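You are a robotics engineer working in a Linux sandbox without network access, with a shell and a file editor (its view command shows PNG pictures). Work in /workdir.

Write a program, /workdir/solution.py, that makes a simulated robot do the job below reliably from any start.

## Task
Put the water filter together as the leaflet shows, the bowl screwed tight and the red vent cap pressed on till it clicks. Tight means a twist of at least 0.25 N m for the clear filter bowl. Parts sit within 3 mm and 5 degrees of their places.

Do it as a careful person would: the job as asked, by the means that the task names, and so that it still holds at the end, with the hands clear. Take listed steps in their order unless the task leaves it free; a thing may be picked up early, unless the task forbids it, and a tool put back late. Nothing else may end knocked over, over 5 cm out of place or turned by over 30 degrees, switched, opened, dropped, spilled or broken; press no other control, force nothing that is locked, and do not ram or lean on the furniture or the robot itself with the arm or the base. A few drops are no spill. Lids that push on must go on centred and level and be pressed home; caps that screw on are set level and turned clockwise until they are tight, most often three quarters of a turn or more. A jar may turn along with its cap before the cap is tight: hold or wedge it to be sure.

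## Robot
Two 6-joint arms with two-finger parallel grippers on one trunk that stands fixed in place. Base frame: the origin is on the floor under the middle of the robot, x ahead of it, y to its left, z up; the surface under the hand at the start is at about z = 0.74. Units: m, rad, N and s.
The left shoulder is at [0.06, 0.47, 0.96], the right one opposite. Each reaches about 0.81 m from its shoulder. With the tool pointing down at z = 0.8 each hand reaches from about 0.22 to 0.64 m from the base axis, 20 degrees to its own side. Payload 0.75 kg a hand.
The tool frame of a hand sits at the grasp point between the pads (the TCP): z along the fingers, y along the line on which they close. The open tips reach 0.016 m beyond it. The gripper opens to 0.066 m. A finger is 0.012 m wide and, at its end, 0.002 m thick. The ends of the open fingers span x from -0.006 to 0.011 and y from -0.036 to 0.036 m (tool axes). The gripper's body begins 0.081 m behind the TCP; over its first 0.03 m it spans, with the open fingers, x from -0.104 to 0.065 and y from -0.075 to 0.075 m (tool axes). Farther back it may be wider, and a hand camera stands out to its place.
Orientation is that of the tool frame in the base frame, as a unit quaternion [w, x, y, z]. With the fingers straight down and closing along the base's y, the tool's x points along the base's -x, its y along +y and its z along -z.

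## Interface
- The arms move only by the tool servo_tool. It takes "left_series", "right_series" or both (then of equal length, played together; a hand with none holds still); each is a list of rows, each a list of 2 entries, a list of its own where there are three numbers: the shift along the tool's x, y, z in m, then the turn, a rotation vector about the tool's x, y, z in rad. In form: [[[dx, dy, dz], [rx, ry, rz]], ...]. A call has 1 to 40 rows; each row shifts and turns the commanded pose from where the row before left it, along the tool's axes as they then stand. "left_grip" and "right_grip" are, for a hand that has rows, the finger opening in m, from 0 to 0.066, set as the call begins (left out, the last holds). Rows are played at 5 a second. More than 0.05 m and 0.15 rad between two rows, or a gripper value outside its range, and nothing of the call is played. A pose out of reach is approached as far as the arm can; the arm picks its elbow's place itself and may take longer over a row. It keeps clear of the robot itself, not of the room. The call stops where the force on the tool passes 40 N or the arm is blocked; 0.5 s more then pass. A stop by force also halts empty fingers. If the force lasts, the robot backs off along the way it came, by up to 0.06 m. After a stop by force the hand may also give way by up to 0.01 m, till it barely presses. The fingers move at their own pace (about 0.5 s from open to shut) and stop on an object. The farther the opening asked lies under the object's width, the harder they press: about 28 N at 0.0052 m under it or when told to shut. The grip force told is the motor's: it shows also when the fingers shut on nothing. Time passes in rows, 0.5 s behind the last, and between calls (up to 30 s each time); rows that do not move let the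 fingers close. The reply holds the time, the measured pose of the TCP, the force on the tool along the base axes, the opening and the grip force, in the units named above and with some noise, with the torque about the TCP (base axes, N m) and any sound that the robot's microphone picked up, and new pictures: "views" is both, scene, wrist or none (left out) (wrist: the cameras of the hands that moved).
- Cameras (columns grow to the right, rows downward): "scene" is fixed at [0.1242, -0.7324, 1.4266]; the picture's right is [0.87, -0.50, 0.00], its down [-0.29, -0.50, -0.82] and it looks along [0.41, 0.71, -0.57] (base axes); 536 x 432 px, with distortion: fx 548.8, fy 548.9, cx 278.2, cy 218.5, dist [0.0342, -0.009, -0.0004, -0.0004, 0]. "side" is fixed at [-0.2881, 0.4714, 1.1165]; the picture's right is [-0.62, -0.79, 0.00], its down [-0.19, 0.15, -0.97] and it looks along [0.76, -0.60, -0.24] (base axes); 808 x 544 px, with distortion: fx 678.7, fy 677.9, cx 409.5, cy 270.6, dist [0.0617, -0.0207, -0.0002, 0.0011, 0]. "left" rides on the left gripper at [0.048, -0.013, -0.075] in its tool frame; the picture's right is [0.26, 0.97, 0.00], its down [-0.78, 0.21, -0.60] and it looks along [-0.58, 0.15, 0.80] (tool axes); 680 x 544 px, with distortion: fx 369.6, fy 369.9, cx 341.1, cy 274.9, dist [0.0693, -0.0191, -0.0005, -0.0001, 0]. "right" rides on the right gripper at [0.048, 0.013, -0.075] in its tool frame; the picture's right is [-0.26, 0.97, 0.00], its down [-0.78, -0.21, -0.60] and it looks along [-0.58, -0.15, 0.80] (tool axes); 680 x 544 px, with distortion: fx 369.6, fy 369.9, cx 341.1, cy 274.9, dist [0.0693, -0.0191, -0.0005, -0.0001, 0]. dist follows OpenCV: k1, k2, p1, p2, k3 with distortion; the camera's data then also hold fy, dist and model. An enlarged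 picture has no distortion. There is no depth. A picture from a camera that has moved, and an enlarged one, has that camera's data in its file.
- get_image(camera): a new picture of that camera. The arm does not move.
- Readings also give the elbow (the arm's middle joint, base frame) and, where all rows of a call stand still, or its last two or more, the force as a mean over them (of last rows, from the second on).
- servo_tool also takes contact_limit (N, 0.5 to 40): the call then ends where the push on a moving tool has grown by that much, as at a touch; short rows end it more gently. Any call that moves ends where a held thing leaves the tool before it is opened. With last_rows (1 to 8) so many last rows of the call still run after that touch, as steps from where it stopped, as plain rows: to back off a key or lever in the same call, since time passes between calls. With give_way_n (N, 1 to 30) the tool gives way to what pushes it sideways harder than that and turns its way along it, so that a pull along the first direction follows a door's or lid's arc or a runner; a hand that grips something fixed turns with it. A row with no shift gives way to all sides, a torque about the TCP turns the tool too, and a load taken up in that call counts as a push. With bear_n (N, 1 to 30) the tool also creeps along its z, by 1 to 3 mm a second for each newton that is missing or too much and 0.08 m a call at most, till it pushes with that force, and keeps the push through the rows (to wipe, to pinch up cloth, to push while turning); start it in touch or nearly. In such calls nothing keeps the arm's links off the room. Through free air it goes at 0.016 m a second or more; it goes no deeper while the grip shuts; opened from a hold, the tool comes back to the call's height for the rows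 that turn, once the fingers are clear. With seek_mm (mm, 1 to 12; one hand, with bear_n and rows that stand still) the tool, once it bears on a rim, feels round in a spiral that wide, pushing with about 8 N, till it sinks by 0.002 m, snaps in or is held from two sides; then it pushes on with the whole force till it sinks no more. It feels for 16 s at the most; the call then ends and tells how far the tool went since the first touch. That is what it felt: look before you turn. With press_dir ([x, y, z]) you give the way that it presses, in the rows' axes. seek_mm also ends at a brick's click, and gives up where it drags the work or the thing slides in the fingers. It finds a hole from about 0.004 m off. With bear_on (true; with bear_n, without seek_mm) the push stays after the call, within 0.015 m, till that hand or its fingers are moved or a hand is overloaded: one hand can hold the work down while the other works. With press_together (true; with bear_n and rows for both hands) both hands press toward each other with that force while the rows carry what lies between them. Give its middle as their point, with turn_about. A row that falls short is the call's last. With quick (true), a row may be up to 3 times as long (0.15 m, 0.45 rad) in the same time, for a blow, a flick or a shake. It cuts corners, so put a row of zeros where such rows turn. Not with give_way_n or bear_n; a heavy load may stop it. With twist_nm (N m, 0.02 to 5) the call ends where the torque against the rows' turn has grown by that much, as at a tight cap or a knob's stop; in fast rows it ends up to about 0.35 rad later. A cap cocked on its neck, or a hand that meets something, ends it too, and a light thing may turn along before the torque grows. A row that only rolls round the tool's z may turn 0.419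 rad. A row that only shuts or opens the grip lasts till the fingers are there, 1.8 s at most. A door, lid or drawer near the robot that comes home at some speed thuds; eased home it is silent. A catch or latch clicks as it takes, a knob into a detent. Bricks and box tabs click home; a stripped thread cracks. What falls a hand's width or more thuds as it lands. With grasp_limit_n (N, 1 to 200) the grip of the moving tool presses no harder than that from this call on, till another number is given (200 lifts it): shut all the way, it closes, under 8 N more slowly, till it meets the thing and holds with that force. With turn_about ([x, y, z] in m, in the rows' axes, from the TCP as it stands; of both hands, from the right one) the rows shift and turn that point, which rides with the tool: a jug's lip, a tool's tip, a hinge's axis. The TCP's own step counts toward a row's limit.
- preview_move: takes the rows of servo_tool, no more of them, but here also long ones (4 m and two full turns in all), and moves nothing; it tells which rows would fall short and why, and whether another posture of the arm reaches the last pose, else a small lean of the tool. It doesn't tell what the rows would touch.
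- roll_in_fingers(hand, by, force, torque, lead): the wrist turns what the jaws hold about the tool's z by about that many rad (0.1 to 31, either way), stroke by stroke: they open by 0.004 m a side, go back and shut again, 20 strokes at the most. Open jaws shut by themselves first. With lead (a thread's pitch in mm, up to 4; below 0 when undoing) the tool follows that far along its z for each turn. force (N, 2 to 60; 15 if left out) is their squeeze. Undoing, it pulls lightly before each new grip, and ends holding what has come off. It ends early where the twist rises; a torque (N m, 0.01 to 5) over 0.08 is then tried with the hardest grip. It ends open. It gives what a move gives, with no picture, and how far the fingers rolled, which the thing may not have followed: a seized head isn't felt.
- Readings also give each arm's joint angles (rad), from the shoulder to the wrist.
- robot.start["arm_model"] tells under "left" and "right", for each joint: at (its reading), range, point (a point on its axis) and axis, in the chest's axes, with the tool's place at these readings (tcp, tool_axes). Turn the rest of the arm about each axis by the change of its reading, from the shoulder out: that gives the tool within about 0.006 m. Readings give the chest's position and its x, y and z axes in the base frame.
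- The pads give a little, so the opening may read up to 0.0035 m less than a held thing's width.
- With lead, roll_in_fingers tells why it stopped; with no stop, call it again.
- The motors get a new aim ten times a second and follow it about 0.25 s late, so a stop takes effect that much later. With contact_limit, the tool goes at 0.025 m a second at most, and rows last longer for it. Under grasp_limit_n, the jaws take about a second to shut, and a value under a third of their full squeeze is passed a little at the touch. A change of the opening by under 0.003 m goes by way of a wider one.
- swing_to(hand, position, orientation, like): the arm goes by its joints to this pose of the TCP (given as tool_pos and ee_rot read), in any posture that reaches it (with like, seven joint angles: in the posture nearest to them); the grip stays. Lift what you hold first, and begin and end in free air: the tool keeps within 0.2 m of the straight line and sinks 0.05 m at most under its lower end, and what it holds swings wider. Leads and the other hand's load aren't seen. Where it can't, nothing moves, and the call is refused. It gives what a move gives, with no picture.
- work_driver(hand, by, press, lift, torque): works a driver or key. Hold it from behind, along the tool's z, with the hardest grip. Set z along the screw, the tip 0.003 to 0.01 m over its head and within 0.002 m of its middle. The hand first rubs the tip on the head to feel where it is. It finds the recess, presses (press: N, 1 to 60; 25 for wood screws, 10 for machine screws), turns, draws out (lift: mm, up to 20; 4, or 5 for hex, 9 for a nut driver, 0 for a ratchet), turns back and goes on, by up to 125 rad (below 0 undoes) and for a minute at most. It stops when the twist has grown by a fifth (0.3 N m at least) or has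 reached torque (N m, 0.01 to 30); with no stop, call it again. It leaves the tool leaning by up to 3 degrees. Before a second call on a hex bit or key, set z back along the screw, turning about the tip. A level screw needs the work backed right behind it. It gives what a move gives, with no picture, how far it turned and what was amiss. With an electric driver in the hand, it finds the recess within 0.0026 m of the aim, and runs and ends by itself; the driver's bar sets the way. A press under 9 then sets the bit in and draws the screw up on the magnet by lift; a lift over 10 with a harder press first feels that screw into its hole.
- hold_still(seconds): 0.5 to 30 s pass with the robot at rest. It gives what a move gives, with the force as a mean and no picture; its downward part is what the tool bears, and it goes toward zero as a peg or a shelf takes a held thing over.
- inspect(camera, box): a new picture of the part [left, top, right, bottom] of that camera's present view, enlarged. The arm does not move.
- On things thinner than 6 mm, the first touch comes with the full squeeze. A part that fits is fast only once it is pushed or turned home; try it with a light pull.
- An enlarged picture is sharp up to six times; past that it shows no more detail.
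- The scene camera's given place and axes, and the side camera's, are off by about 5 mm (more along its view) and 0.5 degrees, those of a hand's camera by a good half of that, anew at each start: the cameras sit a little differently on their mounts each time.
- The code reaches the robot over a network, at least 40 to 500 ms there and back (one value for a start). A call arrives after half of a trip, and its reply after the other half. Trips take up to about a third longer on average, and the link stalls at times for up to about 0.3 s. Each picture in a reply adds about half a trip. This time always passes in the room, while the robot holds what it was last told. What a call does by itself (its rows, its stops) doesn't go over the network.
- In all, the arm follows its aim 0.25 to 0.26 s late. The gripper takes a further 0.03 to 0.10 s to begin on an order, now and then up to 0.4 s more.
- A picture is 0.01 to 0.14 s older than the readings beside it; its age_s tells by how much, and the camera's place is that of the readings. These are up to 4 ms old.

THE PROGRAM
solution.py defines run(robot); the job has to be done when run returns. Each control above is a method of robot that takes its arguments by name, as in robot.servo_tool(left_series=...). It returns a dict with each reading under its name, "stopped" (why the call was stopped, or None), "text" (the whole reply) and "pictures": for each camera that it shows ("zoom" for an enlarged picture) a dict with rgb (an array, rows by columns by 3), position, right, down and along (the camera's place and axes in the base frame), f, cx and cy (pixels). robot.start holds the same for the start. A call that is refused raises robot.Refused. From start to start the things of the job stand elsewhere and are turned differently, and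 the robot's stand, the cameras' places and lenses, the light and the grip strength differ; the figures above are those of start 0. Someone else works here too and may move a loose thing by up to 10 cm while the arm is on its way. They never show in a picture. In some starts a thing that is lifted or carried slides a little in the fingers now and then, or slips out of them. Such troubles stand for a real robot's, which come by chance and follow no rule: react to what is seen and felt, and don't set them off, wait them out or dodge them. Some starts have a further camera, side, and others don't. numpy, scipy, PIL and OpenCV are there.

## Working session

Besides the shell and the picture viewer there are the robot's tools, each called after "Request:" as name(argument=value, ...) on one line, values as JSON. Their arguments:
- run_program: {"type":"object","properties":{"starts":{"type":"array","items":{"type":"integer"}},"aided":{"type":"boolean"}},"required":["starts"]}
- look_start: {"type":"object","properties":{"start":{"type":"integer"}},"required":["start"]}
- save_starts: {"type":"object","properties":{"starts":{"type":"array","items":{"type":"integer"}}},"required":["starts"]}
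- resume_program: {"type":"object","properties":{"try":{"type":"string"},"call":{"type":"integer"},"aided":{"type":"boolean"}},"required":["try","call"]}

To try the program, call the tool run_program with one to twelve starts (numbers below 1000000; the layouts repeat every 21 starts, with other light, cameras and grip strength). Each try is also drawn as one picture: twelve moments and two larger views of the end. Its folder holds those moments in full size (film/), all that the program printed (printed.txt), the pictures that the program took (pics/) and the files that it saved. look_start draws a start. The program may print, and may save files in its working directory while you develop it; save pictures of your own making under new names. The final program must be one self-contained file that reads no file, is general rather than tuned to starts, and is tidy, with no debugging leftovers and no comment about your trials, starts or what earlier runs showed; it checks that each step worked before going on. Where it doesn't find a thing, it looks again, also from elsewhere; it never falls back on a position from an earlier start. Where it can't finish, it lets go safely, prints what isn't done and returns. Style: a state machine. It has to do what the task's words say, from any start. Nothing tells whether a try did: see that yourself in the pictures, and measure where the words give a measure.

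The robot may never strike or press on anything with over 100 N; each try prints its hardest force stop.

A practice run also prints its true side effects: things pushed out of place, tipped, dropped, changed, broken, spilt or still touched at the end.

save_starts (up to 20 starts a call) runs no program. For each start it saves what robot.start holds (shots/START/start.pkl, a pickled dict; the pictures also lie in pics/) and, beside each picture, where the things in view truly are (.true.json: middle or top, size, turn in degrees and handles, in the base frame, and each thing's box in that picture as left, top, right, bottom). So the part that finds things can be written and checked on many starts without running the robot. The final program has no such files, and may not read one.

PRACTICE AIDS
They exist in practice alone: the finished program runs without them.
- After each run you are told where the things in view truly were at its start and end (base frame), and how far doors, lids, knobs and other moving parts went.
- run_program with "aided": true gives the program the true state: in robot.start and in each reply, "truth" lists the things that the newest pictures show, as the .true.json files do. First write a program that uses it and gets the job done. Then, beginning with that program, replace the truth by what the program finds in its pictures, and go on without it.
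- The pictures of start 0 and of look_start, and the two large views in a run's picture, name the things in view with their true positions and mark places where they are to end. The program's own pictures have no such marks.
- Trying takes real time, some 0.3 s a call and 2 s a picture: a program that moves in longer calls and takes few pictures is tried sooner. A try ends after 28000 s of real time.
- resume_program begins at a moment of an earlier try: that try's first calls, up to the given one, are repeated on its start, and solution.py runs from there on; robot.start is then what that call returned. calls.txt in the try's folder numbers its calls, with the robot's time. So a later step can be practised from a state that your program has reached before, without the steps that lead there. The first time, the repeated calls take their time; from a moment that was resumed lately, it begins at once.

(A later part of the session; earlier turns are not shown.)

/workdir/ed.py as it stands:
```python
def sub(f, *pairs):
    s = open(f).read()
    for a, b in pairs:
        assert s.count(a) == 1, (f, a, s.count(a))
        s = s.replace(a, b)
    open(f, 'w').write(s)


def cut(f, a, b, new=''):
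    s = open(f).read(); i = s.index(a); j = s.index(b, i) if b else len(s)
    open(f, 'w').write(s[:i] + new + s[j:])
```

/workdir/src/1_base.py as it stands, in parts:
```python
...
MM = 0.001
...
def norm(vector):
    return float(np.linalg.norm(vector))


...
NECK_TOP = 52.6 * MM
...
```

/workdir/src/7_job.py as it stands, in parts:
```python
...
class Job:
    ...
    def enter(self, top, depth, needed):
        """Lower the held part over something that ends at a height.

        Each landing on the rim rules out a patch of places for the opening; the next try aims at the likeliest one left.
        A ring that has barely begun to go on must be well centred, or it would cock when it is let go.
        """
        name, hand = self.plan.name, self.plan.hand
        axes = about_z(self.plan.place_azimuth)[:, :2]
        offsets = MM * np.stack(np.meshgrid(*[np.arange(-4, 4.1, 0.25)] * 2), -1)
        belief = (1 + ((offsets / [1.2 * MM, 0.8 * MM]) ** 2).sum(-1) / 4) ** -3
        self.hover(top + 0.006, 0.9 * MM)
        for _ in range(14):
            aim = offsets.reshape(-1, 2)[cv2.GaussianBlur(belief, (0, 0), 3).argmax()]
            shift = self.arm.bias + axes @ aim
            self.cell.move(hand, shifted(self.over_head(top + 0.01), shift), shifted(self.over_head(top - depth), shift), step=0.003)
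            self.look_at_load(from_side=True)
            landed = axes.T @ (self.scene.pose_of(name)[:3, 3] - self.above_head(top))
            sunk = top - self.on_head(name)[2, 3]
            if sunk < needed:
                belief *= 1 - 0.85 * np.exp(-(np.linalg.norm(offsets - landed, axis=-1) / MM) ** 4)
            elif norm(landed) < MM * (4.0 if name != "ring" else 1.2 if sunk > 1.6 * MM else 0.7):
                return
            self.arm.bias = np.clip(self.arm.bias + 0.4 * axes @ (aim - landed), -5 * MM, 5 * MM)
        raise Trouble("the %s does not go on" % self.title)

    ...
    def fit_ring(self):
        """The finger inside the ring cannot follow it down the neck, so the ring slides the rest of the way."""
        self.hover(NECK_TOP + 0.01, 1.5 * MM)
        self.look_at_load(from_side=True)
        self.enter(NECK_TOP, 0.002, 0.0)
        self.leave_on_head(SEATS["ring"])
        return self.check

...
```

```bash
cd /workdir && sed -n 1,307p src/7_job.py
```

```text
# ---------------------------------------------------------------- the job

# Where else a hand's camera looks for a missing thing: x, y to its own side, z, azimuth and lean.
LOOKOUTS = [(0.28, 0.20, 1.02, 0, -15), (0.44, 0.30, 0.99, -65, 10), (0.30, 0.34, 1.0, 20, 0), (0.40, 0.14, 1.02, -10, 5)]
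MOVED_ON_TABLE = np.array([0.0, 0.0, 0.0, 0.008, 0.008, 0.0])
SLID_IN_HAND = np.array([0.12, 0.12, 1e-4, 0.003, 0.003, 0.005])
LEFT_ON_HEAD = np.array([0.03, 0.03, 1e-4, 0.001, 0.001, 0.003])
TIGHT_TWIST, AIMED_TWIST = 0.25, 0.38
MOST_SETBACKS, MOST_ROUNDS = 14, 40


class Job:
    """The state machine. Each state is a method that does one step, checks it and returns the next state."""

    def __init__(self, robot):
        self.cell = Cell(robot)
        self.scene = self.cell.scene
        self.to_do = list(PARTS)
        self.fallen = set()
        self.plan = NO_PLAN
        self.rounds = self.presses = 0
        self.pickup = self.taken = None
        self.turned = self.twist = 0.0

    def run(self):
        state, setbacks = self.begin, 0
        while state:
            try:
                state = state()
            except (Trouble, self.cell.robot.Refused) as trouble:
                print("Setback: %s." % trouble)
                setbacks += 1
                state = self.recover if setbacks < MOST_SETBACKS else self.give_up

    # -------- what the states share

    @property
    def arm(self):
        return self.cell.arms[self.plan.hand]

    @property
    def tool(self):
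        return self.scene.pose_of(self.plan.hand)

    @property
    def title(self):
        return SHAPES[self.plan.name].title

    def holds_part(self):
        width = HOLDS[self.plan.name].width
        return abs(self.arm.opening - width) < min(0.5 * width, 0.005)

    def is_loaded(self):
        name, hand = self.plan.name, self.plan.hand
        return name in self.scene.anchors and self.scene.parent(name) == hand and self.holds_part()

    def snapped(self):
        """Whether the cap was heard to snap on, and has not been heard to pop off since."""
        heard = " ".join(self.cell.sounds)
        return max(heard.rfind("snap"), heard.rfind("click")) > heard.rfind("pop")

    def standing(self, names):
        return [name for name in names if name in self.scene.anchors and name not in self.fallen]

    def above_head(self, height):
        return apply(self.scene.pose_of("head"), height * UP)

    def on_head(self, name):
        """The pose of a part in the head's frame."""
        return inverse(self.scene.pose_of("head")) @ self.scene.pose_of(name)

    def stands_at(self, name, height):
        frame = self.on_head(name)
        return norm(frame[:3, 3] - height * UP) < 2.5 * MM and tilt_of(frame) < 4 * DEG

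    def underside(self):
        """How far the lowest point of the part is above the table."""
        return lowest(SHAPES[self.plan.name].pieces[:1], self.scene.pose_of(self.plan.name)) - TABLE_Z

    def carrying(self, frame, rise):
        """The tool's pose that brings the held part to some height above a pose."""
        return bringing(self.scene.local(self.plan.name), shifted(frame, rise * UP), self.plan.place_azimuth)

    def over_head(self, height, back=0.0):
        return shifted(self.carrying(self.scene.pose_of("head"), height), -back * heading(self.plan.place_azimuth))

    def hover(self, height, tolerance):
        self.cell.settle(self.plan.hand, self.over_head(height), tolerance, self.scene.local(self.plan.name)[:3, 3])

    def find_bearings(self, view):
        """Refine where a view's camera is from the assembly in it."""
        fitted = [name for name in PARTS if name not in self.to_do]
        for name in ["head"] + (["bowl"] if "bowl" in fitted else fitted[1:]):
            self.scene.observe(view, name, surprise=4.0)
        return view

    def own_view(self):
        return self.find_bearings(self.cell.look(self.plan.hand))

    def close_views(self, cameras, name):
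        """Enlarged views of the assembly and a part, from those of the cameras that have both in sight."""
        return [self.find_bearings(view) for view in self.cell.close_ups(cameras, "head", name)]

    def side_views(self):
        return self.close_views([other_hand(self.plan.hand)], self.plan.name)

    def see_load(self, from_side=False):
        """Check that the part is still held, and see how it sits in the fingers. Returns whether it was seen."""
        name, hand = self.plan.name, self.plan.hand
        views = [self.own_view()]
        if not self.holds_part():
            raise Trouble("the %s has slipped out of the fingers" % self.title)
        self.scene.loosen(name, 0.25 * IN_HAND)
        seen = self.scene.observe(views[0], name, surprise=3.5)
        if from_side or not seen:
            views += self.side_views()
        if seen:
            for view in views[1:]:
                self.scene.track(view, name, SLID_IN_HAND)
            return True
        pad = MM * np.array(HOLDS[name].pad) * [1, self.plan.side, 1]
        slid = [(about(pad, about_y(pivot * DEG)) @ self.taken @ pose(None, -slide * SHAPES[name].height * UP), SLID_IN_HAND)
                for pivot in (0, -18, 18, -36, 36) for slide in (0.0, 0.15, 0.3, 0.45)]
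        return self.scene.recognise(views, name, [(self.scene.local(name), IN_HAND)] + slid, hand)

    def look_at_load(self, from_side=False):
        """Make sure that the part still sits well enough in the fingers to be fitted."""
        if not self.see_load(from_side):
            raise Trouble("the %s is not seen where it was taken" % self.title)
        slip = inverse(self.taken) @ self.scene.local(self.plan.name)
        held = HOLDS[self.plan.name].height * MM * UP
        if tilt_of(slip) > 14 * DEG or norm(apply(slip, held) - held) > 0.009:
            raise Trouble("the %s has slid in the fingers" % self.title)

    def let_go(self, frame, sigma, parent=None):
        """Open the fingers, note where the part was left, and draw the hand back."""
        name = self.plan.name
        self.arm.follow([self.arm.joints], **{self.plan.hand + "_grip": HOLDS[name].opening})
        self.arm.grip(HOLDS[name].opening)
        self.scene.put(name, frame, sigma, parent)
        self.cell.move_freely(self.plan.hand, backed(self.tool, 0.08 if name == "bowl" else 0.06))

    def take_in(self, views):
        """Bring the head and the loose parts up to date with some views. Returns what is missing."""
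        for name in ["head"] + self.to_do:
            known = name in self.scene.anchors
            if known and (any([self.scene.observe(view, name) for view in views]) or name == "head"):
                continue
            last_seen = self.scene.pose_of(name) if known else None
            if (find_fallen if name in self.fallen else find_upright)(self.scene, views, name):
                for view in views:
                    self.scene.observe(view, name)
            elif known:
                self.scene.put(name, last_seen, ON_TABLE)
        return [name for name in ["head"] + self.to_do if name not in self.scene.anchors]

    def plan_rescue(self, name, frame):
        """Plan to take up a part that has come to rest in a wrong pose, and to stand it on the table."""
        self.scene.put(name, frame, 0.3 * ASKEW)
        self.plan = plan_with_room(plan_righting, self.scene, name, self.standing(self.to_do))
        if self.plan is NO_PLAN:
            raise Trouble("no hand can get at the %s where it has come to rest" % SHAPES[name].title)

    # -------- finding and choosing

    def begin(self):
        for hand in HANDS:
            self.cell.park(hand)
        views = self.cell.first_views + [self.cell.look(hand) for hand in HANDS]
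        find_leaflet(self.scene, views)
        missing = self.take_in(views)
        find_leaflet(self.scene, views)  # The things just found have told where the cameras truly are.
        return self.survey if missing else self.choose

    def survey(self):
        self.plan = NO_PLAN
        return self.search if self.take_in(self.cell.look_all()) else self.choose

    def search(self):
        """Look from other places until nothing is missing."""
        for (x, y, z, azimuth, lean), hand in product(LOOKOUTS, HANDS):
            arm = self.cell.arms[hand]
            goal = pose(leaning(arm.side * azimuth * DEG, lean * DEG), [x, arm.side * y, z])
            self.cell.park(other_hand(hand))
            if strain(arm, goal) < np.inf and Room(self.scene, hand, WIDE_OPEN).clearance(goal) > 0.02:
                self.cell.travel(hand, goal, WIDE_OPEN)
                views = [self.cell.look(hand), self.cell.look("scene")]
                if "head" not in self.scene.anchors:
                    find_leaflet(self.scene, self.cell.first_views + views)
                if not self.take_in(views):
                    break
        self.fallen |= set(self.to_do[:1]) - set(self.scene.anchors)
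        for name in ("head", self.to_do[0]):
            if name not in self.scene.anchors:
                raise Trouble("the %s is not to be seen" % SHAPES[name].title)
        return self.choose

    def choose(self):
        name = self.to_do[0]
        self.rounds += 1
        if self.rounds > MOST_ROUNDS:
            return self.give_up
        if self.fallen & set(self.scene.anchors):
            return self.examine_fallen
        if name == "ring" and round_a_pipe(self.scene):
            return self.examine_ring
        self.plan = plan_next(self.scene, name, self.standing(self.to_do[1:]))
        if self.plan is NO_PLAN:
            self.scene.forget(name)
            raise Trouble("no hand can get at the %s" % SHAPES[name].title)
        return self.approach

    def examine_ring(self):
        """Look closely at a ring that seems chained to a pipe. Only force would get it off."""
        if not any([self.scene.observe(view, "ring") for view in self.close_views(self.cell.casts, "ring")]):
            self.scene.forget("ring")
            raise Trouble("the ring is not where it seemed to be")
        if not round_a_pipe(self.scene):
            return self.choose
        print("The seal ring lies round a pipe that is fixed at both ends, and cannot be taken off it.")
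        return self.give_up

    def examine_fallen(self):
        """See closely how a part has come to rest and, unless it stands on the table, plan to stand it up."""
        name = min(self.fallen & set(self.scene.anchors), key=PARTS.index)
        views = self.cell.close_ups(self.cell.casts, name)
        if not find_fallen(self.scene, views, name):
            return self.search
        frame = self.scene.pose_of(name)
        if name in MARKED_END and seems_reversed(self.scene, views, name):
            frame = frame @ pose(about_y(np.pi), SHAPES[name].height * UP)
        if tilt_of(frame) < 10 * DEG and frame[2, 3] < TABLE_Z + 0.005:
            self.fallen.remove(name)
            self.scene.put(name, let_down(name, frame), 0.3 * ON_TABLE)
            return self.choose
        self.plan_rescue(name, frame)
        return self.approach

    # -------- taking and carrying

    def approach(self):
        """Bring the open fingers round the part, looking at it on the way."""
        name, hand = self.plan.name, self.plan.hand
        self.pickup = self.scene.pose_of(name)[:3, 3]
        slack = ASKEW if name in self.fallen else MOVED_ON_TABLE

        def grasp():
            return self.plan.grasp(self.scene.pose_of(name))

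        def look():
            if not self.scene.track(self.own_view(), name, slack):
                self.scene.forget(name)
                raise Trouble("the %s is not where it was" % self.title)
            if norm(self.scene.pose_of(name)[:3, 3] - self.pickup) > 0.015:
                raise Trouble("the %s stands elsewhere than was planned for" % self.title)

        self.cell.park(other_hand(hand))
        self.cell.travel(hand, standing_off(name, grasp(), self.plan.steep), HOLDS[name].opening)
        self.scene.loosen(name, 0.15 * slack)
        look()
        self.cell.settle(hand, backed(grasp(), 0.085 if name == "bowl" else 0.03, self.plan.steep), 2 * MM)
        look()
        self.cell.settle(hand, grasp(), 1.3 * MM)
        return self.lift

    def lift(self):
        name, hand = self.plan.name, self.plan.hand
        self.arm.grip(0.0)
        self.cell.sounds.clear()
        self.presses = 0
        if not self.holds_part():
            raise Trouble("the fingers did not close on the %s" % self.title)
        self.taken = squared(name, inverse(self.tool) @ self.scene.pose_of(name))
        self.scene.put(name, self.taken, IN_HAND * [1, 1, 1, 2, 2, 2] if name == "ring" else IN_HAND, hand)
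        self.cell.move_freely(hand, shifted(self.tool, 0.03 * UP))
        self.look_at_load()
        return self.carry if self.plan.rest is None else self.set_down

    def set_down(self):
        """Take the held part clear of the assembly, and put it down on the table."""
        name, hand, rest = self.plan.name, self.plan.hand, self.plan.rest
        if norm(self.on_head(name)[:2, 3]) < 0.03:
            self.cell.move_freely(hand, shifted(self.tool, max(ENTRIES[name] + 0.015 - self.underside(), 0.005) * UP), step=0.006)
        if self.cell.miss(hand, self.carrying(rest, 0.0)) > 0.02:
            self.cell.travel(hand, self.carrying(rest, 0.03))
            self.see_load()
        if self.underside() > 0.01:
            self.cell.settle(hand, self.carrying(rest, 0.008), 2 * MM)
        self.cell.move(hand, shifted(self.carrying(rest, -0.002), self.arm.bias), step=0.003)
        self.let_go(let_down(name, self.scene.pose_of(name)), 0.3 * ON_TABLE)
        if not self.scene.track(self.cell.look(hand), name, MOVED_ON_TABLE):
            self.scene.forget(name)
        return self.survey

    def carry(self):
        """Bring the held part over the assembly, and line it up by what the hands' cameras see of both."""
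        top = ENTRIES[self.plan.name]
        self.cell.travel(self.plan.hand, self.over_head(top + 0.014, 0.07))
        self.look_at_load()
        self.hover(top + 0.012, 2 * MM)
        self.look_at_load(from_side=True)
        return {"ring": self.fit_ring, "bowl": self.fit_bowl, "cap": self.fit_cap}.get(self.plan.name, self.fit_cartridge)

    # -------- fitting
```

```bash
cd /workdir && sed -n 383,600p src/7_job.py
```

```text
            self.cell.park(other_hand(plan.hand))
            self.cell.travel(plan.hand, backed(goal, 0.075), WIDE_OPEN)
            self.scene.observe(self.own_view(), "bowl", surprise=4.0)
        self.cell.settle(plan.hand, self.round_bowl((plan.pick_azimuth + plan.place_azimuth) / 2), 2 * MM)

    def grip_bowl(self):
        """Swing the open fingers back to where a stroke begins, and shut them. Returns the tool's pose."""
        first = self.plan.pick_azimuth
        azimuth = first - wrap(first - azimuth_of(self.tool[:3, 2]))
        swing = np.linspace(azimuth, first, int(abs(first - azimuth) / (6 * DEG)) + 2)
        if not self.arm.synced:
            self.arm.sync()
        self.cell.sweep(self.plan.hand, [self.round_bowl(azimuth) for azimuth in swing])
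        self.arm.grip(0.0)
        if not self.holds_part():
            raise Trouble("the fingers did not close on the bowl")
        return self.tool

    def turn_bowl(self, start, angles, sink=0.0, **options):
        """Turn the gripping hand clockwise from a pose, through some angles. Returns by how much it fell short."""
        before = self.tool
        goals = [shifted(about(self.above_head(0.0), about_z(-angle)) @ start, -sink * ramp(angle, 0, 25 * DEG) * UP) for angle in angles]
        self.cell.sweep(self.plan.hand, goals, **options)
        self.turned -= turn_vector(self.tool[:3, :3] @ before[:3, :3].T)[2]
        return turn_vector(self.tool[:3, :3] @ goals[-1][:3, :3].T)[2]

    def release_bowl(self):
        self.arm.push(0.0, **{self.plan.hand + "_grip": WIDE_OPEN})

    def screw(self):
        """Turn the bowl stroke by stroke, until it resists or is near the end of its thread."""
        self.reach_round_bowl(plan_strokes(self.scene, 1.0, np.pi))
        short = 0.0
        while short < 2 * DEG and self.turned < THREAD_LENGTH - 20 * DEG:
            angle = min(self.plan.pick_azimuth - self.plan.place_azimuth, THREAD_LENGTH - 12 * DEG - self.turned)
            angles = np.linspace(0, angle, round(angle / (4 * DEG)) + 1)[1:]
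            short = self.turn_bowl(self.grip_bowl(), angles, sink=0.003, twist_nm=AIMED_TWIST)
            self.release_bowl()
        return self.tighten

    def tighten(self):
        """Turn on in small steps. The soft joints act as a spring: how far the hand falls short measures the twist."""
        self.reach_round_bowl(plan_strokes(self.scene, 12.0, 45 * DEG))
        for _ in range(8):
            start, twists = self.grip_bowl(), [0.0]
            for angle in np.arange(4 * DEG, self.plan.pick_azimuth - self.plan.place_azimuth, 4 * DEG):
                short = self.turn_bowl(start, [angle - 2 * DEG, angle])
                if not self.arm.synced:
                    break
                twists.append(short / self.arm.give())
                self.twist = max(self.twist, np.mean(twists[-2:]))
                if self.twist > AIMED_TWIST:
                    break
            self.release_bowl()
            if self.twist > AIMED_TWIST:
                break
            if max(twists) < 0.5 * TIGHT_TWIST and self.turned < THREAD_LENGTH - 20 * DEG:
                return self.screw
        if self.twist < TIGHT_TWIST:
            raise Trouble("the bowl turns without getting tight")
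        self.leave_on_head(SEATS["bowl"])
        return self.check

    def press_cap(self):
        """Press harder and harder, until the cap clicks."""
        for force in (5, 8, 12, 16, 21):
            if not self.snapped():
                self.arm.push(force)

    def fit_cap(self):
        self.enter(ENTRIES["cap"], 0.007, 0.003)
        if not self.snapped():
            self.cell.move(self.plan.hand, shifted(self.over_head(SEATS["cap"] - 0.002), self.arm.bias), step=0.003)
        self.press_cap()
        self.arm.push(1.0, **{self.plan.hand + "_grip": HOLDS["cap"].opening})
        self.leave_on_head(SEATS["cap"])
        return self.check

    def check(self):
        """See that the part just left on the head is at home."""
        if not self.seen_at(SEATS[self.plan.name]):
            raise Trouble("the %s is not seen in its place" % self.title)
        return self.tick_off

    def tick_off(self):
        if self.plan.name == "cap" and not self.snapped():
            raise Trouble("the cap has not clicked on")
        self.to_do.remove(self.plan.name)
        self.fallen.discard(self.plan.name)
        print("Fitted: %s." % self.title)
        self.plan = NO_PLAN
        return self.survey if self.to_do else self.finish

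    # -------- setbacks and the end

    def recover(self):
        """Choose a way on, by where the part of the failed step is."""
        name, hand = self.plan.name, self.plan.hand
        if hand is None:
            return self.survey
        parent = self.scene.parent(name) if name in self.scene.anchors else None
        if parent and norm(self.scene.pose_of(name)[:3, 3] - self.pickup) > 0.05:
            self.scene.mishaps.append((hand, self.above_head(0.0), self.plan.place_azimuth))
        else:
            self.scene.mishaps.append((hand, self.pickup, self.plan.pick_azimuth))
        if self.is_loaded():
            return self.put_back
        if parent or sum(norm(place - self.pickup) < 0.02 for _, place, _ in self.scene.mishaps) > 1:
            self.fallen.add(name)
        if parent == hand:
            self.scene.forget(name)
        self.withdraw()
        return self.review if parent and name == self.to_do[0] else self.survey

    def withdraw(self):
        """Open the fingers, and take the hand up and away."""
        hand = self.plan.hand
        self.arm.push(0.0, **{hand + "_grip": max(HOLDS[self.plan.name].opening, min(self.arm.opening, WIDE_OPEN))})
        self.cell.move(hand, backed(self.tool, 0.03, steep=True))
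        self.cell.park(hand)

    def put_back(self):
        """Choose where to put the held part down, so as to take it afresh."""
        name, hand = self.plan.name, self.plan.hand
        if self.underside() < 0.035 and norm(self.on_head(name)[:2, 3]) > 0.065:
            azimuth, rest = azimuth_of(self.tool[:3, 1]) - 90 * DEG, let_down(name, self.scene.pose_of(name))
        else:
            room = Room(self.scene, hand, HOLDS[name].opening, other_arm=False)
            _, azimuth, rest = best_rest(room, name, self.scene.local(name), free_rests(self.scene, name))
        if rest is None:
            raise Trouble("there is no place to put the %s down" % self.title)
        self.plan = replace(self.plan, place_azimuth=azimuth, rest=rest)
        return self.set_down

    def review(self):
        """See whether the part that was let go or lost is on the head, and whether it is at home there."""
        name = self.plan.name
        self.scene.put(name, pose(None, ENTRIES[name] * UP), LEFT_ON_HEAD, "head")
        self.cell.park(other_hand(self.plan.hand))
        views = self.close_views(self.cell.casts, name)
        highest = NECK_TOP if name in ("ring", "bowl") else ENTRIES[name]
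        frames = [pose(None, height * UP) for height in np.arange(SEATS[name], highest + 0.004, 0.005)]
        if name == "ring":
            frames += [resting(name, 35 * MM * UP, azimuth * DEG, 18 * DEG) for azimuth in range(0, 360, 45)]
        guesses = [(frame, LEFT_ON_HEAD * [2, 2, 1, 2, 2, 1]) for frame in frames]
        if not self.scene.recognise(views, name, guesses, "head"):
            self.scene.forget(name)
            return self.survey
        if self.stands_at(name, SEATS[name]) and {"bowl": self.twist >= TIGHT_TWIST, "cap": self.snapped()}.get(name, True):
            self.scene.put(name, pose(None, SEATS[name] * UP), ON_HEAD, "head")
            return self.tick_off
        if tilt_of(self.on_head(name)) > 10 * DEG or self.presses >= 2:
            self.plan_rescue(name, self.scene.pose_of(name))
            return self.approach
        if name != "bowl":
            return self.press_home
        self.turned = max(THREAD_START - self.on_head(name)[2, 3] - 1.5 * MM, 0.0) / THREAD_PITCH * 2 * np.pi
        self.twist = 0.0
        return self.screw

    def press_home(self):
        """Push a part that has stuck on its way down with both fingertips."""
        name = self.plan.name
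        self.presses += 1
        plan = plan_press(self.scene, name)
        if plan is NO_PLAN:
            raise Trouble("no hand can press the %s down" % self.title)
        self.plan = plan
        frame = self.on_head(name)
        clear = max(frame[2, 3] + SHAPES[name].radius * np.sin(tilt_of(frame)), NECK_TOP - SHAPES[name].height) + 0.008

        def over(height):
            return pressing(name, self.above_head(height), plan.place_azimuth, plan.lean)

        self.cell.park(other_hand(plan.hand))
        self.cell.travel(plan.hand, over(clear + 0.012), PRESS_OPENINGS[name])
        self.own_view()
        self.cell.settle(plan.hand, over(clear), 0.8 * MM, FINGERTIP)
        self.cell.move(plan.hand, shifted(over(SEATS[name] - 0.002), self.arm.bias), step=0.003)
        if name == "cap":
            self.press_cap()
        elif self.cell.miss(plan.hand, over(SEATS[name]), FINGERTIP) > 2 * MM:
            self.arm.push(10.0)
            self.cell.move(plan.hand, shifted(over(SEATS[name] - 0.002), self.arm.bias), step=0.003)
        self.scene.put(name, pose(None, SEATS[name] * UP), LEFT_ON_HEAD, "head")
        self.cell.move_freely(plan.hand, over(clear), step=0.006)
        self.cell.move_freely(plan.hand, backed(self.tool, 0.05))
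        return self.check

    def finish(self):
        for hand in HANDS:
            self.cell.park(hand)
        print("The filter is put together.")

    def give_up(self):
        """Put down what is held, take the hands away and tell what is left."""
        with suppress(Trouble, self.cell.robot.Refused):
            if self.is_loaded():
                self.put_back()
                self.set_down()
        with suppress(Trouble, self.cell.robot.Refused):
            if self.plan.hand:
                self.withdraw()
        print("Not done: %s." % (", ".join(SHAPES[name].title for name in self.to_do) or "taking the hands away"))


def run(robot):
    Job(robot).run()
```

```bash
cd /workdir && cat > tmp/p.py <<'E'
from ed import *
sub('src/7_job.py',
('''            if sunk < needed:
                belief *= 1 - 0.85 * np.exp(-(np.linalg.norm(offsets - landed, axis=-1) / MM) ** 4)
            elif norm(landed) < MM * (4.0 if name != "ring" else 1.2 if sunk > 1.6 * MM else 0.7):
                return
''','''            if sunk >= needed and norm(landed) < MM * (4.0 if name != "ring" else 1.2 if sunk > 1.6 * MM else 0.7):
                return
            if sunk < needed and name != "ring":
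                belief *= 1 - 0.85 * np.exp(-(np.linalg.norm(offsets - landed, axis=-1) / MM) ** 4)
'''),
('''        A ring that has barely begun to go on must be well centred, or it would cock when it is let go.
''','''        The ring is always aimed at the middle. If it has barely begun to go on, it must be well centred, or it would cock.
'''),
('self.enter(NECK_TOP, 0.002, 0.0)','self.enter(NECK_TOP, 0.0024, 0.0)'))
E
PYTHONPATH=. python3 tmp/p.py; cat src/1_base.py
```

```text
"""Assemble the water filter: seal ring, yellow and green cartridge, bowl, vent cap.

Outlines of the parts are fitted to the pictures. Every fit refines one joint estimate of where
the parts are and of how far the arms and cameras lie from their readings. A state machine picks
each part with a leaning hand, aligns it over the filter head, fits it and checks the result.
"""
import copy
from contextlib import suppress
from dataclasses import dataclass, replace
from functools import lru_cache
from itertools import combinations, product

import cv2
import numpy as np
from scipy.ndimage import maximum_filter1d
from scipy.spatial import ConvexHull
from scipy.spatial.transform import Rotation

MM = 0.001
DEG = np.pi / 180
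UP = np.array([0.0, 0.0, 1.0])
TABLE_Z = 0.74
WIDE_OPEN = 0.066
HANDS = ("left", "right")


def other_hand(hand):
    return "right" if hand == "left" else "left"


# ---------------------------------------------------------------- geometry

def norm(vector):
    return float(np.linalg.norm(vector))


def unit(vector):
    return np.asarray(vector, float) / max(norm(vector), 1e-12)


def wrap(angle):
    return (angle + np.pi) % (2 * np.pi) - np.pi


def ramp(value, low, high):
    return np.clip((value - low) / (high - low), 0.0, 1.0)


def heading(azimuth):
    return np.array([np.cos(azimuth), np.sin(azimuth), 0.0])


def azimuth_of(vector):
    return np.arctan2(vector[1], vector[0])


def about_y(angle):
    c, s = np.cos(angle), np.sin(angle)
    return np.array([[c, 0, s], [0, 1, 0], [-s, 0, c]])


def about_z(angle):
    c, s = np.cos(angle), np.sin(angle)
    return np.array([[c, -s, 0], [s, c, 0], [0, 0, 1]])


def turn(vector):
    return cv2.Rodrigues(np.asarray(vector, float))[0]


def turn_vector(matrix):
    return Rotation.from_matrix(matrix).as_rotvec()


def turn_between(first, second):
    """The shortest rotation that takes one unit vector to another."""
    axis = np.cross(first, second)
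    return turn(unit(axis) * np.arctan2(norm(axis), first @ second))


def pose(rotation=None, position=(0.0, 0.0, 0.0)):
    result = np.eye(4)
    if rotation is not None:
        result[:3, :3] = rotation
    result[:3, 3] = position
    return result


def nudge(vector):
    """The pose given by a rotation vector followed by a shift."""
    return pose(turn(vector[:3]), vector[3:6])


def about(point, rotation):
    return pose(rotation, point - rotation @ point)


def shifted(frame, shift):
    return pose(frame[:3, :3], frame[:3, 3] + shift)


def inverse(frame):
    return pose(frame[:3, :3].T, -frame[:3, :3].T @ frame[:3, 3])


def apply(frame, points):
    return points @ frame[:3, :3].T + frame[:3, 3]


def tilt_of(frame):
    return float(np.arccos(np.clip(frame[2, 2], -1.0, 1.0)))


def lathe(profile, count=60):
    """Points of a round body, from (radius, height) pairs in mm."""
    angle = np.linspace(0, 2 * np.pi, count, endpoint=False)
    return MM * np.concatenate([np.column_stack([r * np.cos(angle), r * np.sin(angle), np.full(count, z)])
                                for r, z in profile])


def block(size, middle, radius=0.0):
    """Points of a box with rounded edges, from sizes in mm."""
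    ball = np.zeros((1, 3))
    if radius:
        ball = radius * lathe([(np.cos(e), np.sin(e)) for e in np.linspace(-1.5, 1.5, 7)], 12)
    signs = np.array([[x, y, z] for x in (-1, 1) for y in (-1, 1) for z in (-1, 1)])
    corners = MM * (signs * (np.array(size) / 2 - radius) + middle)
    return (corners[:, None] + ball).reshape(-1, 3)


# ---------------------------------------------------------------- shapes

class Piece:
    """A convex piece of a thing. Its colour lies inside its outline, or outside if it is a hole."""

    def __init__(self, points, colour=None, hole=False, solid=True):
        self.points, self.colour, self.hole = points, colour, hole
        self.planes = None
        if solid and not hole:
            self.planes = np.unique(ConvexHull(points).equations.round(7), axis=0)

    def hides(self, eye, points):
        """Whether the piece lies between the eye and each point, all in its own frame."""
        start = self.planes[:, :3] @ eye + self.planes[:, 3] + 0.4 * MM
        rate = (points - eye) @ self.planes[:, :3].T
        crossing = -start / np.where(np.abs(rate) < 1e-12, 1e-12, rate)
        enters = np.where(rate < 0, crossing, 0.0).max(1)
        leaves = np.where(rate >= 0, crossing, 1.0).min(1)
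        return enters < np.minimum(leaves, 1.0)


@dataclass
class Shape:
    """A thing that stands on its origin, with z up its axis."""
    title: str
    colour: str
    radius: float
    height: float
    pieces: list


def cartridge(title, colour, height):
    profile = [(20.75, 0), (22, 1.25), (22, height - 1.25), (20.75, height)]
    return Shape(title, colour, 22 * MM, height * MM, [Piece(lathe(profile), colour)])


def finger(side, opening, whole):
    """The tip of a finger in the tool frame, or all of it."""
    sections = [(16.5, -1.6, 8.4, 0.0, 1.7), (-12.0, -11.3, 14.8, 2.5, 11.8)]
    if whole:
        sections += [(-47.0, -26.0, 26.0, 2.5, 27.0), (-70.0, -24.0, 24.0, 2.5, 29.0)]
    return MM * np.array([[x, side * (opening / MM / 2 + y), z] for z, x0, x1, y0, y1 in sections
                          for x in (x0, x1) for y in (y0, y1)])


BLOCK_TOP = 29.4 * MM
NECK_TOP = 52.6 * MM
TUBE_TOP = 136.7 * MM
BOWL_TOP = 146.9 * MM
PIPE_FOOT = 86 * MM
LEAFLET_WIDTH, LEAFLET_LEAN = 0.42, 0.152

SHAPES = {
    "head": Shape("filter head", "blue", 62 * MM, TUBE_TOP, [
        Piece(block((74.4, 99.3, 29.4), (0, 0, 14.7), 3.6), "blue"),
        Piece(lathe([(24.8, 29.4), (25.25, 40), (25.25, 50.4), (23.5, 52.6)]), "blue"),
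        Piece(lathe([(5.03, 52.6), (5.03, 135.1), (3.4, 136.7)], 36), "white"),
        Piece(block((122, 24, 4), (0, 0, 2))),
        Piece(block((14, 186, 16), (0, 0, 13)))]),
    "ring": Shape("black seal ring", "black", 29.5 * MM, 8 * MM, [
        Piece(lathe([(29.2, 0), (29.46, 0.3), (29.46, 7.6), (29.2, 7.9)]), "black", solid=False),
        Piece(lathe([(25.76, 0.4)]), "black", hole=True),
        Piece(lathe([(25.76, 7.5)]), "black", hole=True)]),
    "yellow": cartridge("yellow softener cartridge", "yellow", 48),
    "green": cartridge("green carbon cartridge", "green", 32),
    "bowl": Shape("clear filter bowl", "blue", 29.3 * MM, 118.5 * MM, [
        Piece(lathe([(29.7, 0), (30.05, 1), (30.05, 14), (29.7, 15.1)]), "blue"),
        Piece(lathe([(29.2, 15.1)]), "blue", hole=True),
        Piece(lathe([(29.2, 15.1), (29.2, 105.8), (26.6, 108.4)]), "glass"),
        Piece(lathe([(4.2, 108.4), (4.2, 117.8), (3.5, 118.5)], 36), "steel")]),
    "cap": Shape("red vent cap", "red", 9.2 * MM, 17 * MM, [
        Piece(lathe([(8.7, 0), (9.2, 2.5), (9.2, 12.5), (8.7, 14.5), (7.4, 16.9)], 48), "red")]),
    "leaflet": Shape("leaflet", "white", 0.21, 0.265, [
        Piece(MM * np.array([[x, y, z] for y in (-210, 210) for x, z in ((0, 0), (4, 0), (152, 265), (156, 265))]))]),
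}
PARTS = ("ring", "yellow", "green", "bowl", "cap")

# On the head, the bowl's blue collar cannot be told from the blue neck: only glass and stud count there.
BOWL_ON_HEAD = [Piece(lathe([(30, 0), (30, 25)]))] + SHAPES["bowl"].pieces[2:]


@lru_cache(maxsize=None)
def skin(name):
    """Points all over the surface of a thing."""
    def wall(radius, low, high):
        return lathe([(radius, z) for z in np.linspace(low, high, 2 + int((high - low) / 9))], 8 + int(radius / 1.6))

    def grid(x, y, z):
        return MM * np.stack(np.meshgrid(x, y, z), -1).reshape(-1, 3)

    shape = SHAPES[name]
    if name == "leaflet":
        points = grid([0], np.linspace(-210, 210, 22), np.linspace(0, 265, 14))
        return points + points[:, 2:] * [LEAFLET_LEAN / shape.height, 0, 0]
    if name == "head":
        return np.vstack([grid(np.linspace(-37, 37, 13), np.linspace(-50, 50, 17), [14, 29]), wall(25, 38, 53),
                          wall(16, 53, 53), wall(5, 53, 137), grid([-60, -50, 50, 60], [-11, 0, 11], [5]),
                          grid([-6, 0, 6], [-91, -82, -73, -64, -55, 55, 64, 73, 82, 91], [12, 23])])
    if name == "bowl":
        return np.vstack([wall(29.6, 0, 108), wall(16, 108, 108), wall(4, 112, 118)])
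    return wall(shape.radius / MM, 0, shape.height / MM)


def middle_of(name, frame):
    return apply(frame, SHAPES[name].height / 2 * UP)


def resting(name, place, azimuth=0.0, tip=0.0):
    """The pose of a part that rests on a level with its middle over a place, tipped toward an azimuth."""
    shape = SHAPES[name]
    rotation = about_z(azimuth) @ about_y(tip)
    rise = shape.radius * abs(np.sin(tip)) + shape.height / 2 * abs(np.cos(tip))
    return pose(rotation, place + rise * UP - shape.height / 2 * rotation[:, 2])


def let_down(name, frame):
    """The pose in which a part would rest on the table below a pose: on its foot, its side or its top."""
    x, y, _ = middle_of(name, frame)
    return resting(name, [x, y, TABLE_Z], azimuth_of(frame[:3, 2]), round(tilt_of(frame) / (90 * DEG)) * 90 * DEG)
```

```bash
cd /workdir && cat src/2_vision.py
```

```text
# ---------------------------------------------------------------- pictures

TABLE_TINT = np.array([0.07, 0.0, -0.13])
WORK_AREA = (0.19, 0.80, -0.56, 0.56)


def sample(image, pixels):
    grid = np.ascontiguousarray(pixels.reshape(len(pixels), -1, 2), np.float32)
    values = cv2.remap(image, grid, None, cv2.INTER_LINEAR, borderMode=cv2.BORDER_REPLICATE)
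    return values.reshape(pixels.shape[:-1] + image.shape[2:])


def table_grid(step, area=WORK_AREA):
    x, y = np.meshgrid(np.arange(area[0], area[1], step), np.arange(area[2], area[3], step), indexing="ij")
    return np.column_stack([x.ravel(), y.ravel(), np.full(x.size, TABLE_Z)])


def tint(rgb):
    """Red and blue against green, as logarithms."""
    logs = np.log(np.maximum(rgb, 0.0) + 6.0)
    return logs[..., 0] - logs[..., 1], logs[..., 2] - logs[..., 1]


def balanced(raw, cast):
    """A picture with a colour cast taken out. A burnt-out channel counts as at least as strong as in the table's colour."""
    rgb = raw * np.exp(-cast)
    return (rgb + ramp(raw, 238, 250) * np.maximum(raw[..., 1:2] * np.exp(TABLE_TINT) - rgb, 0.0)).astype(np.float32)


class View:
    """A picture with its camera. The camera's colour cast is told from the table, once enough of that is in sight."""

    def __init__(self, camera, picture, arms, cast=None):
        self.camera = camera
        self.joints = {hand: arm.joints for hand, arm in arms.items()}
        self.openings = {hand: arm.opening for hand, arm in arms.items()}
        raw = np.asarray(picture["rgb"], np.float32)
        self.size = np.array(raw.shape[1::-1])
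        u, _, vt = np.linalg.svd(np.column_stack([picture[key] for key in ("right", "down", "along")]))
        self.read_pose = pose(u @ vt, picture["position"])
        self.focal = np.array([picture["f"], picture.get("fy", picture["f"])], float)
        self.centre = np.array([picture["cx"], picture["cy"]], float)
        self.dist = np.asarray(picture.get("dist", np.zeros(5)), float)
        self.cast = self.table_cast(raw) if cast is None else cast
        self.rgb = raw if self.cast is None else balanced(raw, self.cast)
        self.white = max(float(np.percentile(self.rgb[::4, ::4].max(2), 80)), 60.0)
        self.maps = {}

    def table_cast(self, raw):
        """Where a channel burns out on much of the table, its true strength shows in the rest."""
        pixels = self.pixels(apply(inverse(self.read_pose), table_grid(0.007, (0.28, 0.58, -0.4, 0.4))))
        colours = sample(raw, pixels)[self.contains(pixels)]
        if len(colours) < 400:
            return None
        colours = colours[colours[:, 1] >= 0.55 * np.percentile(colours[:, 1], 85)]
        ratios = np.log((colours + 1) / (colours[:, 1:2] + 1))
        burnt = ((colours > 245) & (colours[:, 1:2] < 215)).mean(0)
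        return np.array([np.quantile(ratio, 0.5 + 0.48 * share) for ratio, share in zip(ratios.T, burnt)]) - TABLE_TINT

    def pixels(self, points):
        """Project points that are given in the camera's frame."""
        depth = np.maximum(points[..., 2], 0.005)
        x, y = points[..., 0] / depth, points[..., 1] / depth
        k1, k2, p1, p2, k3 = self.dist
        r2 = np.minimum(x * x + y * y, 2.0)
        scale = 1 + r2 * (k1 + r2 * (k2 + r2 * k3))
        u = x * scale + 2 * p1 * x * y + p2 * (r2 + 2 * x * x)
        v = y * scale + p1 * (r2 + 2 * y * y) + 2 * p2 * x * y
        return np.stack([u, v], -1) * self.focal + self.centre

    def direction(self, pixel):
        """The line of sight through a pixel, in the camera's frame, with a depth of one."""
        line = np.array([0.0, 0.0, 1.0])
        for _ in range(5):
            line[:2] += (pixel - self.pixels(line)) / self.focal
        return line

    def contains(self, pixels, margin=0.0):
        return ((pixels >= margin) & (pixels <= self.size - 1 - margin)).all(-1)

    def likeness(self, colour, rgb):
        red, blue = tint(rgb)
        light = rgb.max(-1) / self.white
        if colour == "blue":
            return ramp(blue - 0.5 * red, 0.17, 0.31)
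        if colour == "yellow":
            return ramp(-blue, 0.35, 0.6) * ramp(red, -0.05, 0.1) * ramp(-red, -0.7, -0.5)
        if colour == "green":
            return ramp(-red - np.maximum(blue, 0), 0.1, 0.25) * ramp(-blue, -0.1, 0.0)
        if colour == "red":
            return ramp(red, 0.36, 0.58) * ramp(blue, -0.7, -0.5)
        if colour == "table":
            return ramp(-np.hypot(red - TABLE_TINT[0], blue - TABLE_TINT[2]), -0.095, -0.05)
        if colour == "paper":
            return ramp(-np.hypot(red, blue), -0.25, -0.15) * ramp(light, 0.45, 0.65)
        grey = ramp(-np.hypot(red, blue), -0.45, -0.3)
        if colour == "black":
            return ramp(-light, -0.42, -0.3) * grey
        return ramp(light, 0.35, 0.5) * grey

    def colour_map(self, colour):
        if colour not in self.maps:
            smooth = cv2.GaussianBlur(self.rgb, (0, 0), 2.0 if colour in ("table", "paper") else 0.6)
            self.maps[colour] = self.likeness(colour, smooth).astype(np.float32)
        return self.maps[colour]


@dataclass
class Outline:
    """Samples along the visible outline of a piece, with outward normals and the width of printed stripes."""
    colour: str
    points: np.ndarray
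    pixels: np.ndarray
    normals: np.ndarray
    stripe: float


def hull(points):
    """The convex outline of points in a camera's frame: their order, and their directions."""
    flat = points[:, :2] / np.maximum(points[:, 2:], 0.005)
    order = cv2.convexHull((flat * 1000).astype(np.float32), returnPoints=False)[:, 0]
    return order, flat[order]


def depth_within(polygon, flat):
    edge = np.roll(polygon, -1, 0) - polygon
    length = np.linalg.norm(edge, axis=1)
    real = length > 1e-6
    inward = np.column_stack([-edge[real, 1], edge[real, 0]]) / length[real, None]
    return (flat @ inward.T - (polygon[real] * inward).sum(1)).min(1)


def trace_piece(view, piece, placed):
    order, flat = hull(apply(placed, piece.points))
    order, flat = np.append(order, order[0]), np.vstack([flat, flat[:1]])
    along = np.append(0, np.cumsum(np.linalg.norm(np.diff(flat, axis=0), axis=1))) * view.focal[0]
    count = int(np.clip(along[-1] / 4.0, 30, 300))
    at = (np.arange(count) + 0.5) * along[-1] / count
    index = np.searchsorted(along, at) - 1
    share = (at - along[index]) / (along[index + 1] - along[index])
    step = piece.points[order[index + 1]] - piece.points[order[index]]
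    points = piece.points[order[index]] + share[:, None] * step
    pixels = view.pixels(apply(placed, points))
    tangent = view.pixels(apply(placed, points + 0.01 * step)) - pixels
    tangent /= np.linalg.norm(tangent, axis=1, keepdims=True) + 1e-12
    return points, pixels, tangent[:, ::-1] * ([-1, 1] if piece.hole else [1, -1])


def trace(view, pieces, placed, others=(), masks=()):
    """The visible outlines of pieces. Others are (piece, pose) pairs that may hide them; masks always do."""
    around = [(piece, placed) for piece in pieces] + list(others)
    hulls = [hull(apply(frame, piece.points))[1] for piece, frame in around]
    outlines = []
    for piece in pieces:
        if piece.colour is None or apply(placed, piece.points)[:, 2].min() < 0.01:
            continue
        points, pixels, normals = trace_piece(view, piece, placed)
        seen = apply(placed, points)
        flat = seen[:, :2] / seen[:, 2:]
        keep = view.contains(pixels, 5)
        for mask in masks:
            keep &= depth_within(mask, flat) * view.focal[0] < -3
        for (other, frame), polygon in zip(around, hulls):
            own = other in pieces
            if other is piece or not keep.any():
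                continue
            inside = depth_within(polygon, flat) * view.focal[0]
            if other.hole:
                if piece.hole and own:
                    keep &= inside > 0
            elif other.colour == piece.colour and not (own and piece.hole):
                keep &= inside < -2
            elif other.planes is not None and (own or other.colour != "glass") and (inside > 0).any():
                back = inverse(frame)
                keep &= ~other.hides(back[:3, 3], apply(back, seen))
        if keep.sum() >= 3:
            stripe = 2 * MM * view.focal[0] / seen[:, 2].mean() if piece.colour in ("yellow", "green") else 0.0
            outlines.append(Outline(piece.colour, points[keep], pixels[keep], normals[keep], stripe))
    return outlines


def find_edges(view, outline, reach):
    """For each sample, how far along its normal the colour ends, and how clearly."""
    step = max(0.5, reach / 16)
    stripe = int(outline.stripe / step / 2)
    span = int(reach / step) + int(np.ceil(4.0 / step)) + 2 * stripe + 1
    offsets = np.arange(-span, span + 1) * step
    normals = outline.normals[:, None, None]
    grid = (outline.pixels[:, None, None] + offsets[:, None, None] * normals
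            + np.array([-1.3, 0, 1.3])[:, None] * normals[..., ::-1] * [1, -1])
    kernel = cv2.getGaussianKernel(9, max(0.7 / step, 0.6))
    profile = cv2.sepFilter2D(sample(view.rgb, grid).mean(2), -1, kernel, np.ones(1), borderType=cv2.BORDER_REPLICATE)
    slope = np.linalg.norm(np.gradient(profile, axis=1), axis=2) / step
    gap = max(round(2.5 / step), 1)
    if outline.colour == "glass":
        red, blue = tint(profile)
        quality = ramp(np.roll(blue - red, gap, 1) - np.roll(blue - red, -gap, 1), 0.005, 0.04) * slope / (slope + 2)
        quality *= 1 - np.roll(view.likeness("blue", profile), gap, 1)
    elif outline.colour == "steel":
        quality = slope / (slope + 8)
    else:
        like = maximum_filter1d(view.likeness(outline.colour, profile), 2 * stripe + 1, axis=1)
        beyond = np.roll(like, -gap - stripe, 1) * (0.4 if outline.colour == "white" else 1.0)
        quality = np.roll(like, gap + stripe, 1) * (1 - beyond) * slope / (slope + 4)
    quality *= (slope >= np.roll(slope, 1, 1)) & (slope > np.roll(slope, -1, 1)) & (np.abs(offsets) <= reach)
    best = (quality * np.exp(-0.7 * (offsets / reach) ** 2)).argmax(1).clip(1, len(offsets) - 2)
    rows = np.arange(len(best))
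    before, peak, after = (slope[rows, best + k] for k in (-1, 0, 1))
    fraction = 0.5 * (before - after) / np.minimum(before - 2 * peak + after, -1e-6)
    weight = quality[rows, best]
    return offsets[best] + step * fraction.clip(-0.5, 0.5), np.where(weight > 0.2, weight, 0.0)


def best_shift(view, outlines, reach):
    """The shift in the picture that lays the outlines best round their colours."""
    steps = np.linspace(-reach, reach, 2 * int(min(reach / 1.5, 25)) + 1)
    shifts = np.stack(np.meshgrid(steps, steps), -1).reshape(-1, 1, 2)
    gap = max(steps[1] - steps[0], 2.0)
    score = -0.5 * np.linalg.norm(shifts[:, 0], axis=1) / reach
    for outline in outlines:
        if outline.colour not in ("white", "glass", "steel"):
            image = view.colour_map(outline.colour)
            inner = sample(image, outline.pixels - gap * outline.normals + shifts)
            outer = sample(image, outline.pixels + gap * outline.normals + shifts)
            score += (inner * (1 - outer)).sum(1)
    return shifts[score.argmax(), 0]


@dataclass
class Fit:
    change: np.ndarray
    covariance: np.ndarray
    support: float
    count: int
    surprise: float


def slopes(function, at):
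    value = function(at)
    return value, np.stack([(function(at + 1e-6 * e) - value) / 1e-6 for e in np.eye(len(at))], -1)


def fit_outline(view, outlines_at, placed, prior):
    """Refine a body's pose in the camera's frame. The change and its prior are in the body's frame."""
    change = np.zeros(6)
    outlines = outlines_at(placed)
    if sum(len(o.points) for o in outlines) < 12:
        return None
    points = np.concatenate([o.points for o in outlines])
    _, motion = slopes(lambda c: view.pixels(apply(placed @ nudge(c), points)), change)
    mean = motion.mean(0)
    spread = np.sqrt(np.trace(mean @ prior @ mean.T))
    if spread > 2.5:
        shift = best_shift(view, outlines, min(3 * spread + 3, 150))
        change = prior @ mean.T @ np.linalg.solve(mean @ prior @ mean.T + np.eye(2), shift)
    widest = np.sqrt(np.einsum("nij,jk,nik->n", motion, prior, motion).max())
    size = np.ptp(np.concatenate([o.pixels for o in outlines]), axis=0).max()
    first = np.clip(min(2.5 * widest, 0.15 * size), 3, 30)
    information = np.linalg.inv(prior)
    for reach in np.append(np.geomspace(first, 2.5, 3 + int(first / 5)), 2.5):
        outlines = outlines_at(placed @ nudge(change))
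        if not outlines:
            return None
        points, pixels, normals = (np.concatenate([getattr(o, key) for o in outlines])
                                   for key in ("points", "pixels", "normals"))
        offset, weight = np.concatenate([find_edges(view, o, reach) for o in outlines], axis=1)
        edges = pixels + offset[:, None] * normals
        miss, jacobian = slopes(lambda c: ((view.pixels(apply(placed @ nudge(c), points)) - edges) * normals).sum(1), change)
        step = np.zeros(6)
        for scale in np.geomspace(reach, max(reach / 3, 1.0), 6):
            trust = weight / (1 + ((miss + jacobian @ step) / scale) ** 2) ** 2 / scale ** 2
            total = jacobian.T @ (jacobian * trust[:, None]) + information
            step = -np.linalg.solve(total, jacobian.T @ (trust * miss) + information @ change)
        change = change + step
    good = (weight > 0) & (np.abs(miss + jacobian @ step) < 1.3)
    plain = np.concatenate([np.full(len(o.points), o.colour not in ("glass", "steel")) for o in outlines])
    counted = good | plain if plain.sum() >= 12 else np.ones(len(good), bool)
    return Fit(change, np.linalg.inv(total), good.sum() / counted.sum(), int(good.sum()),
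               float(np.sqrt(change @ information @ change)))
```

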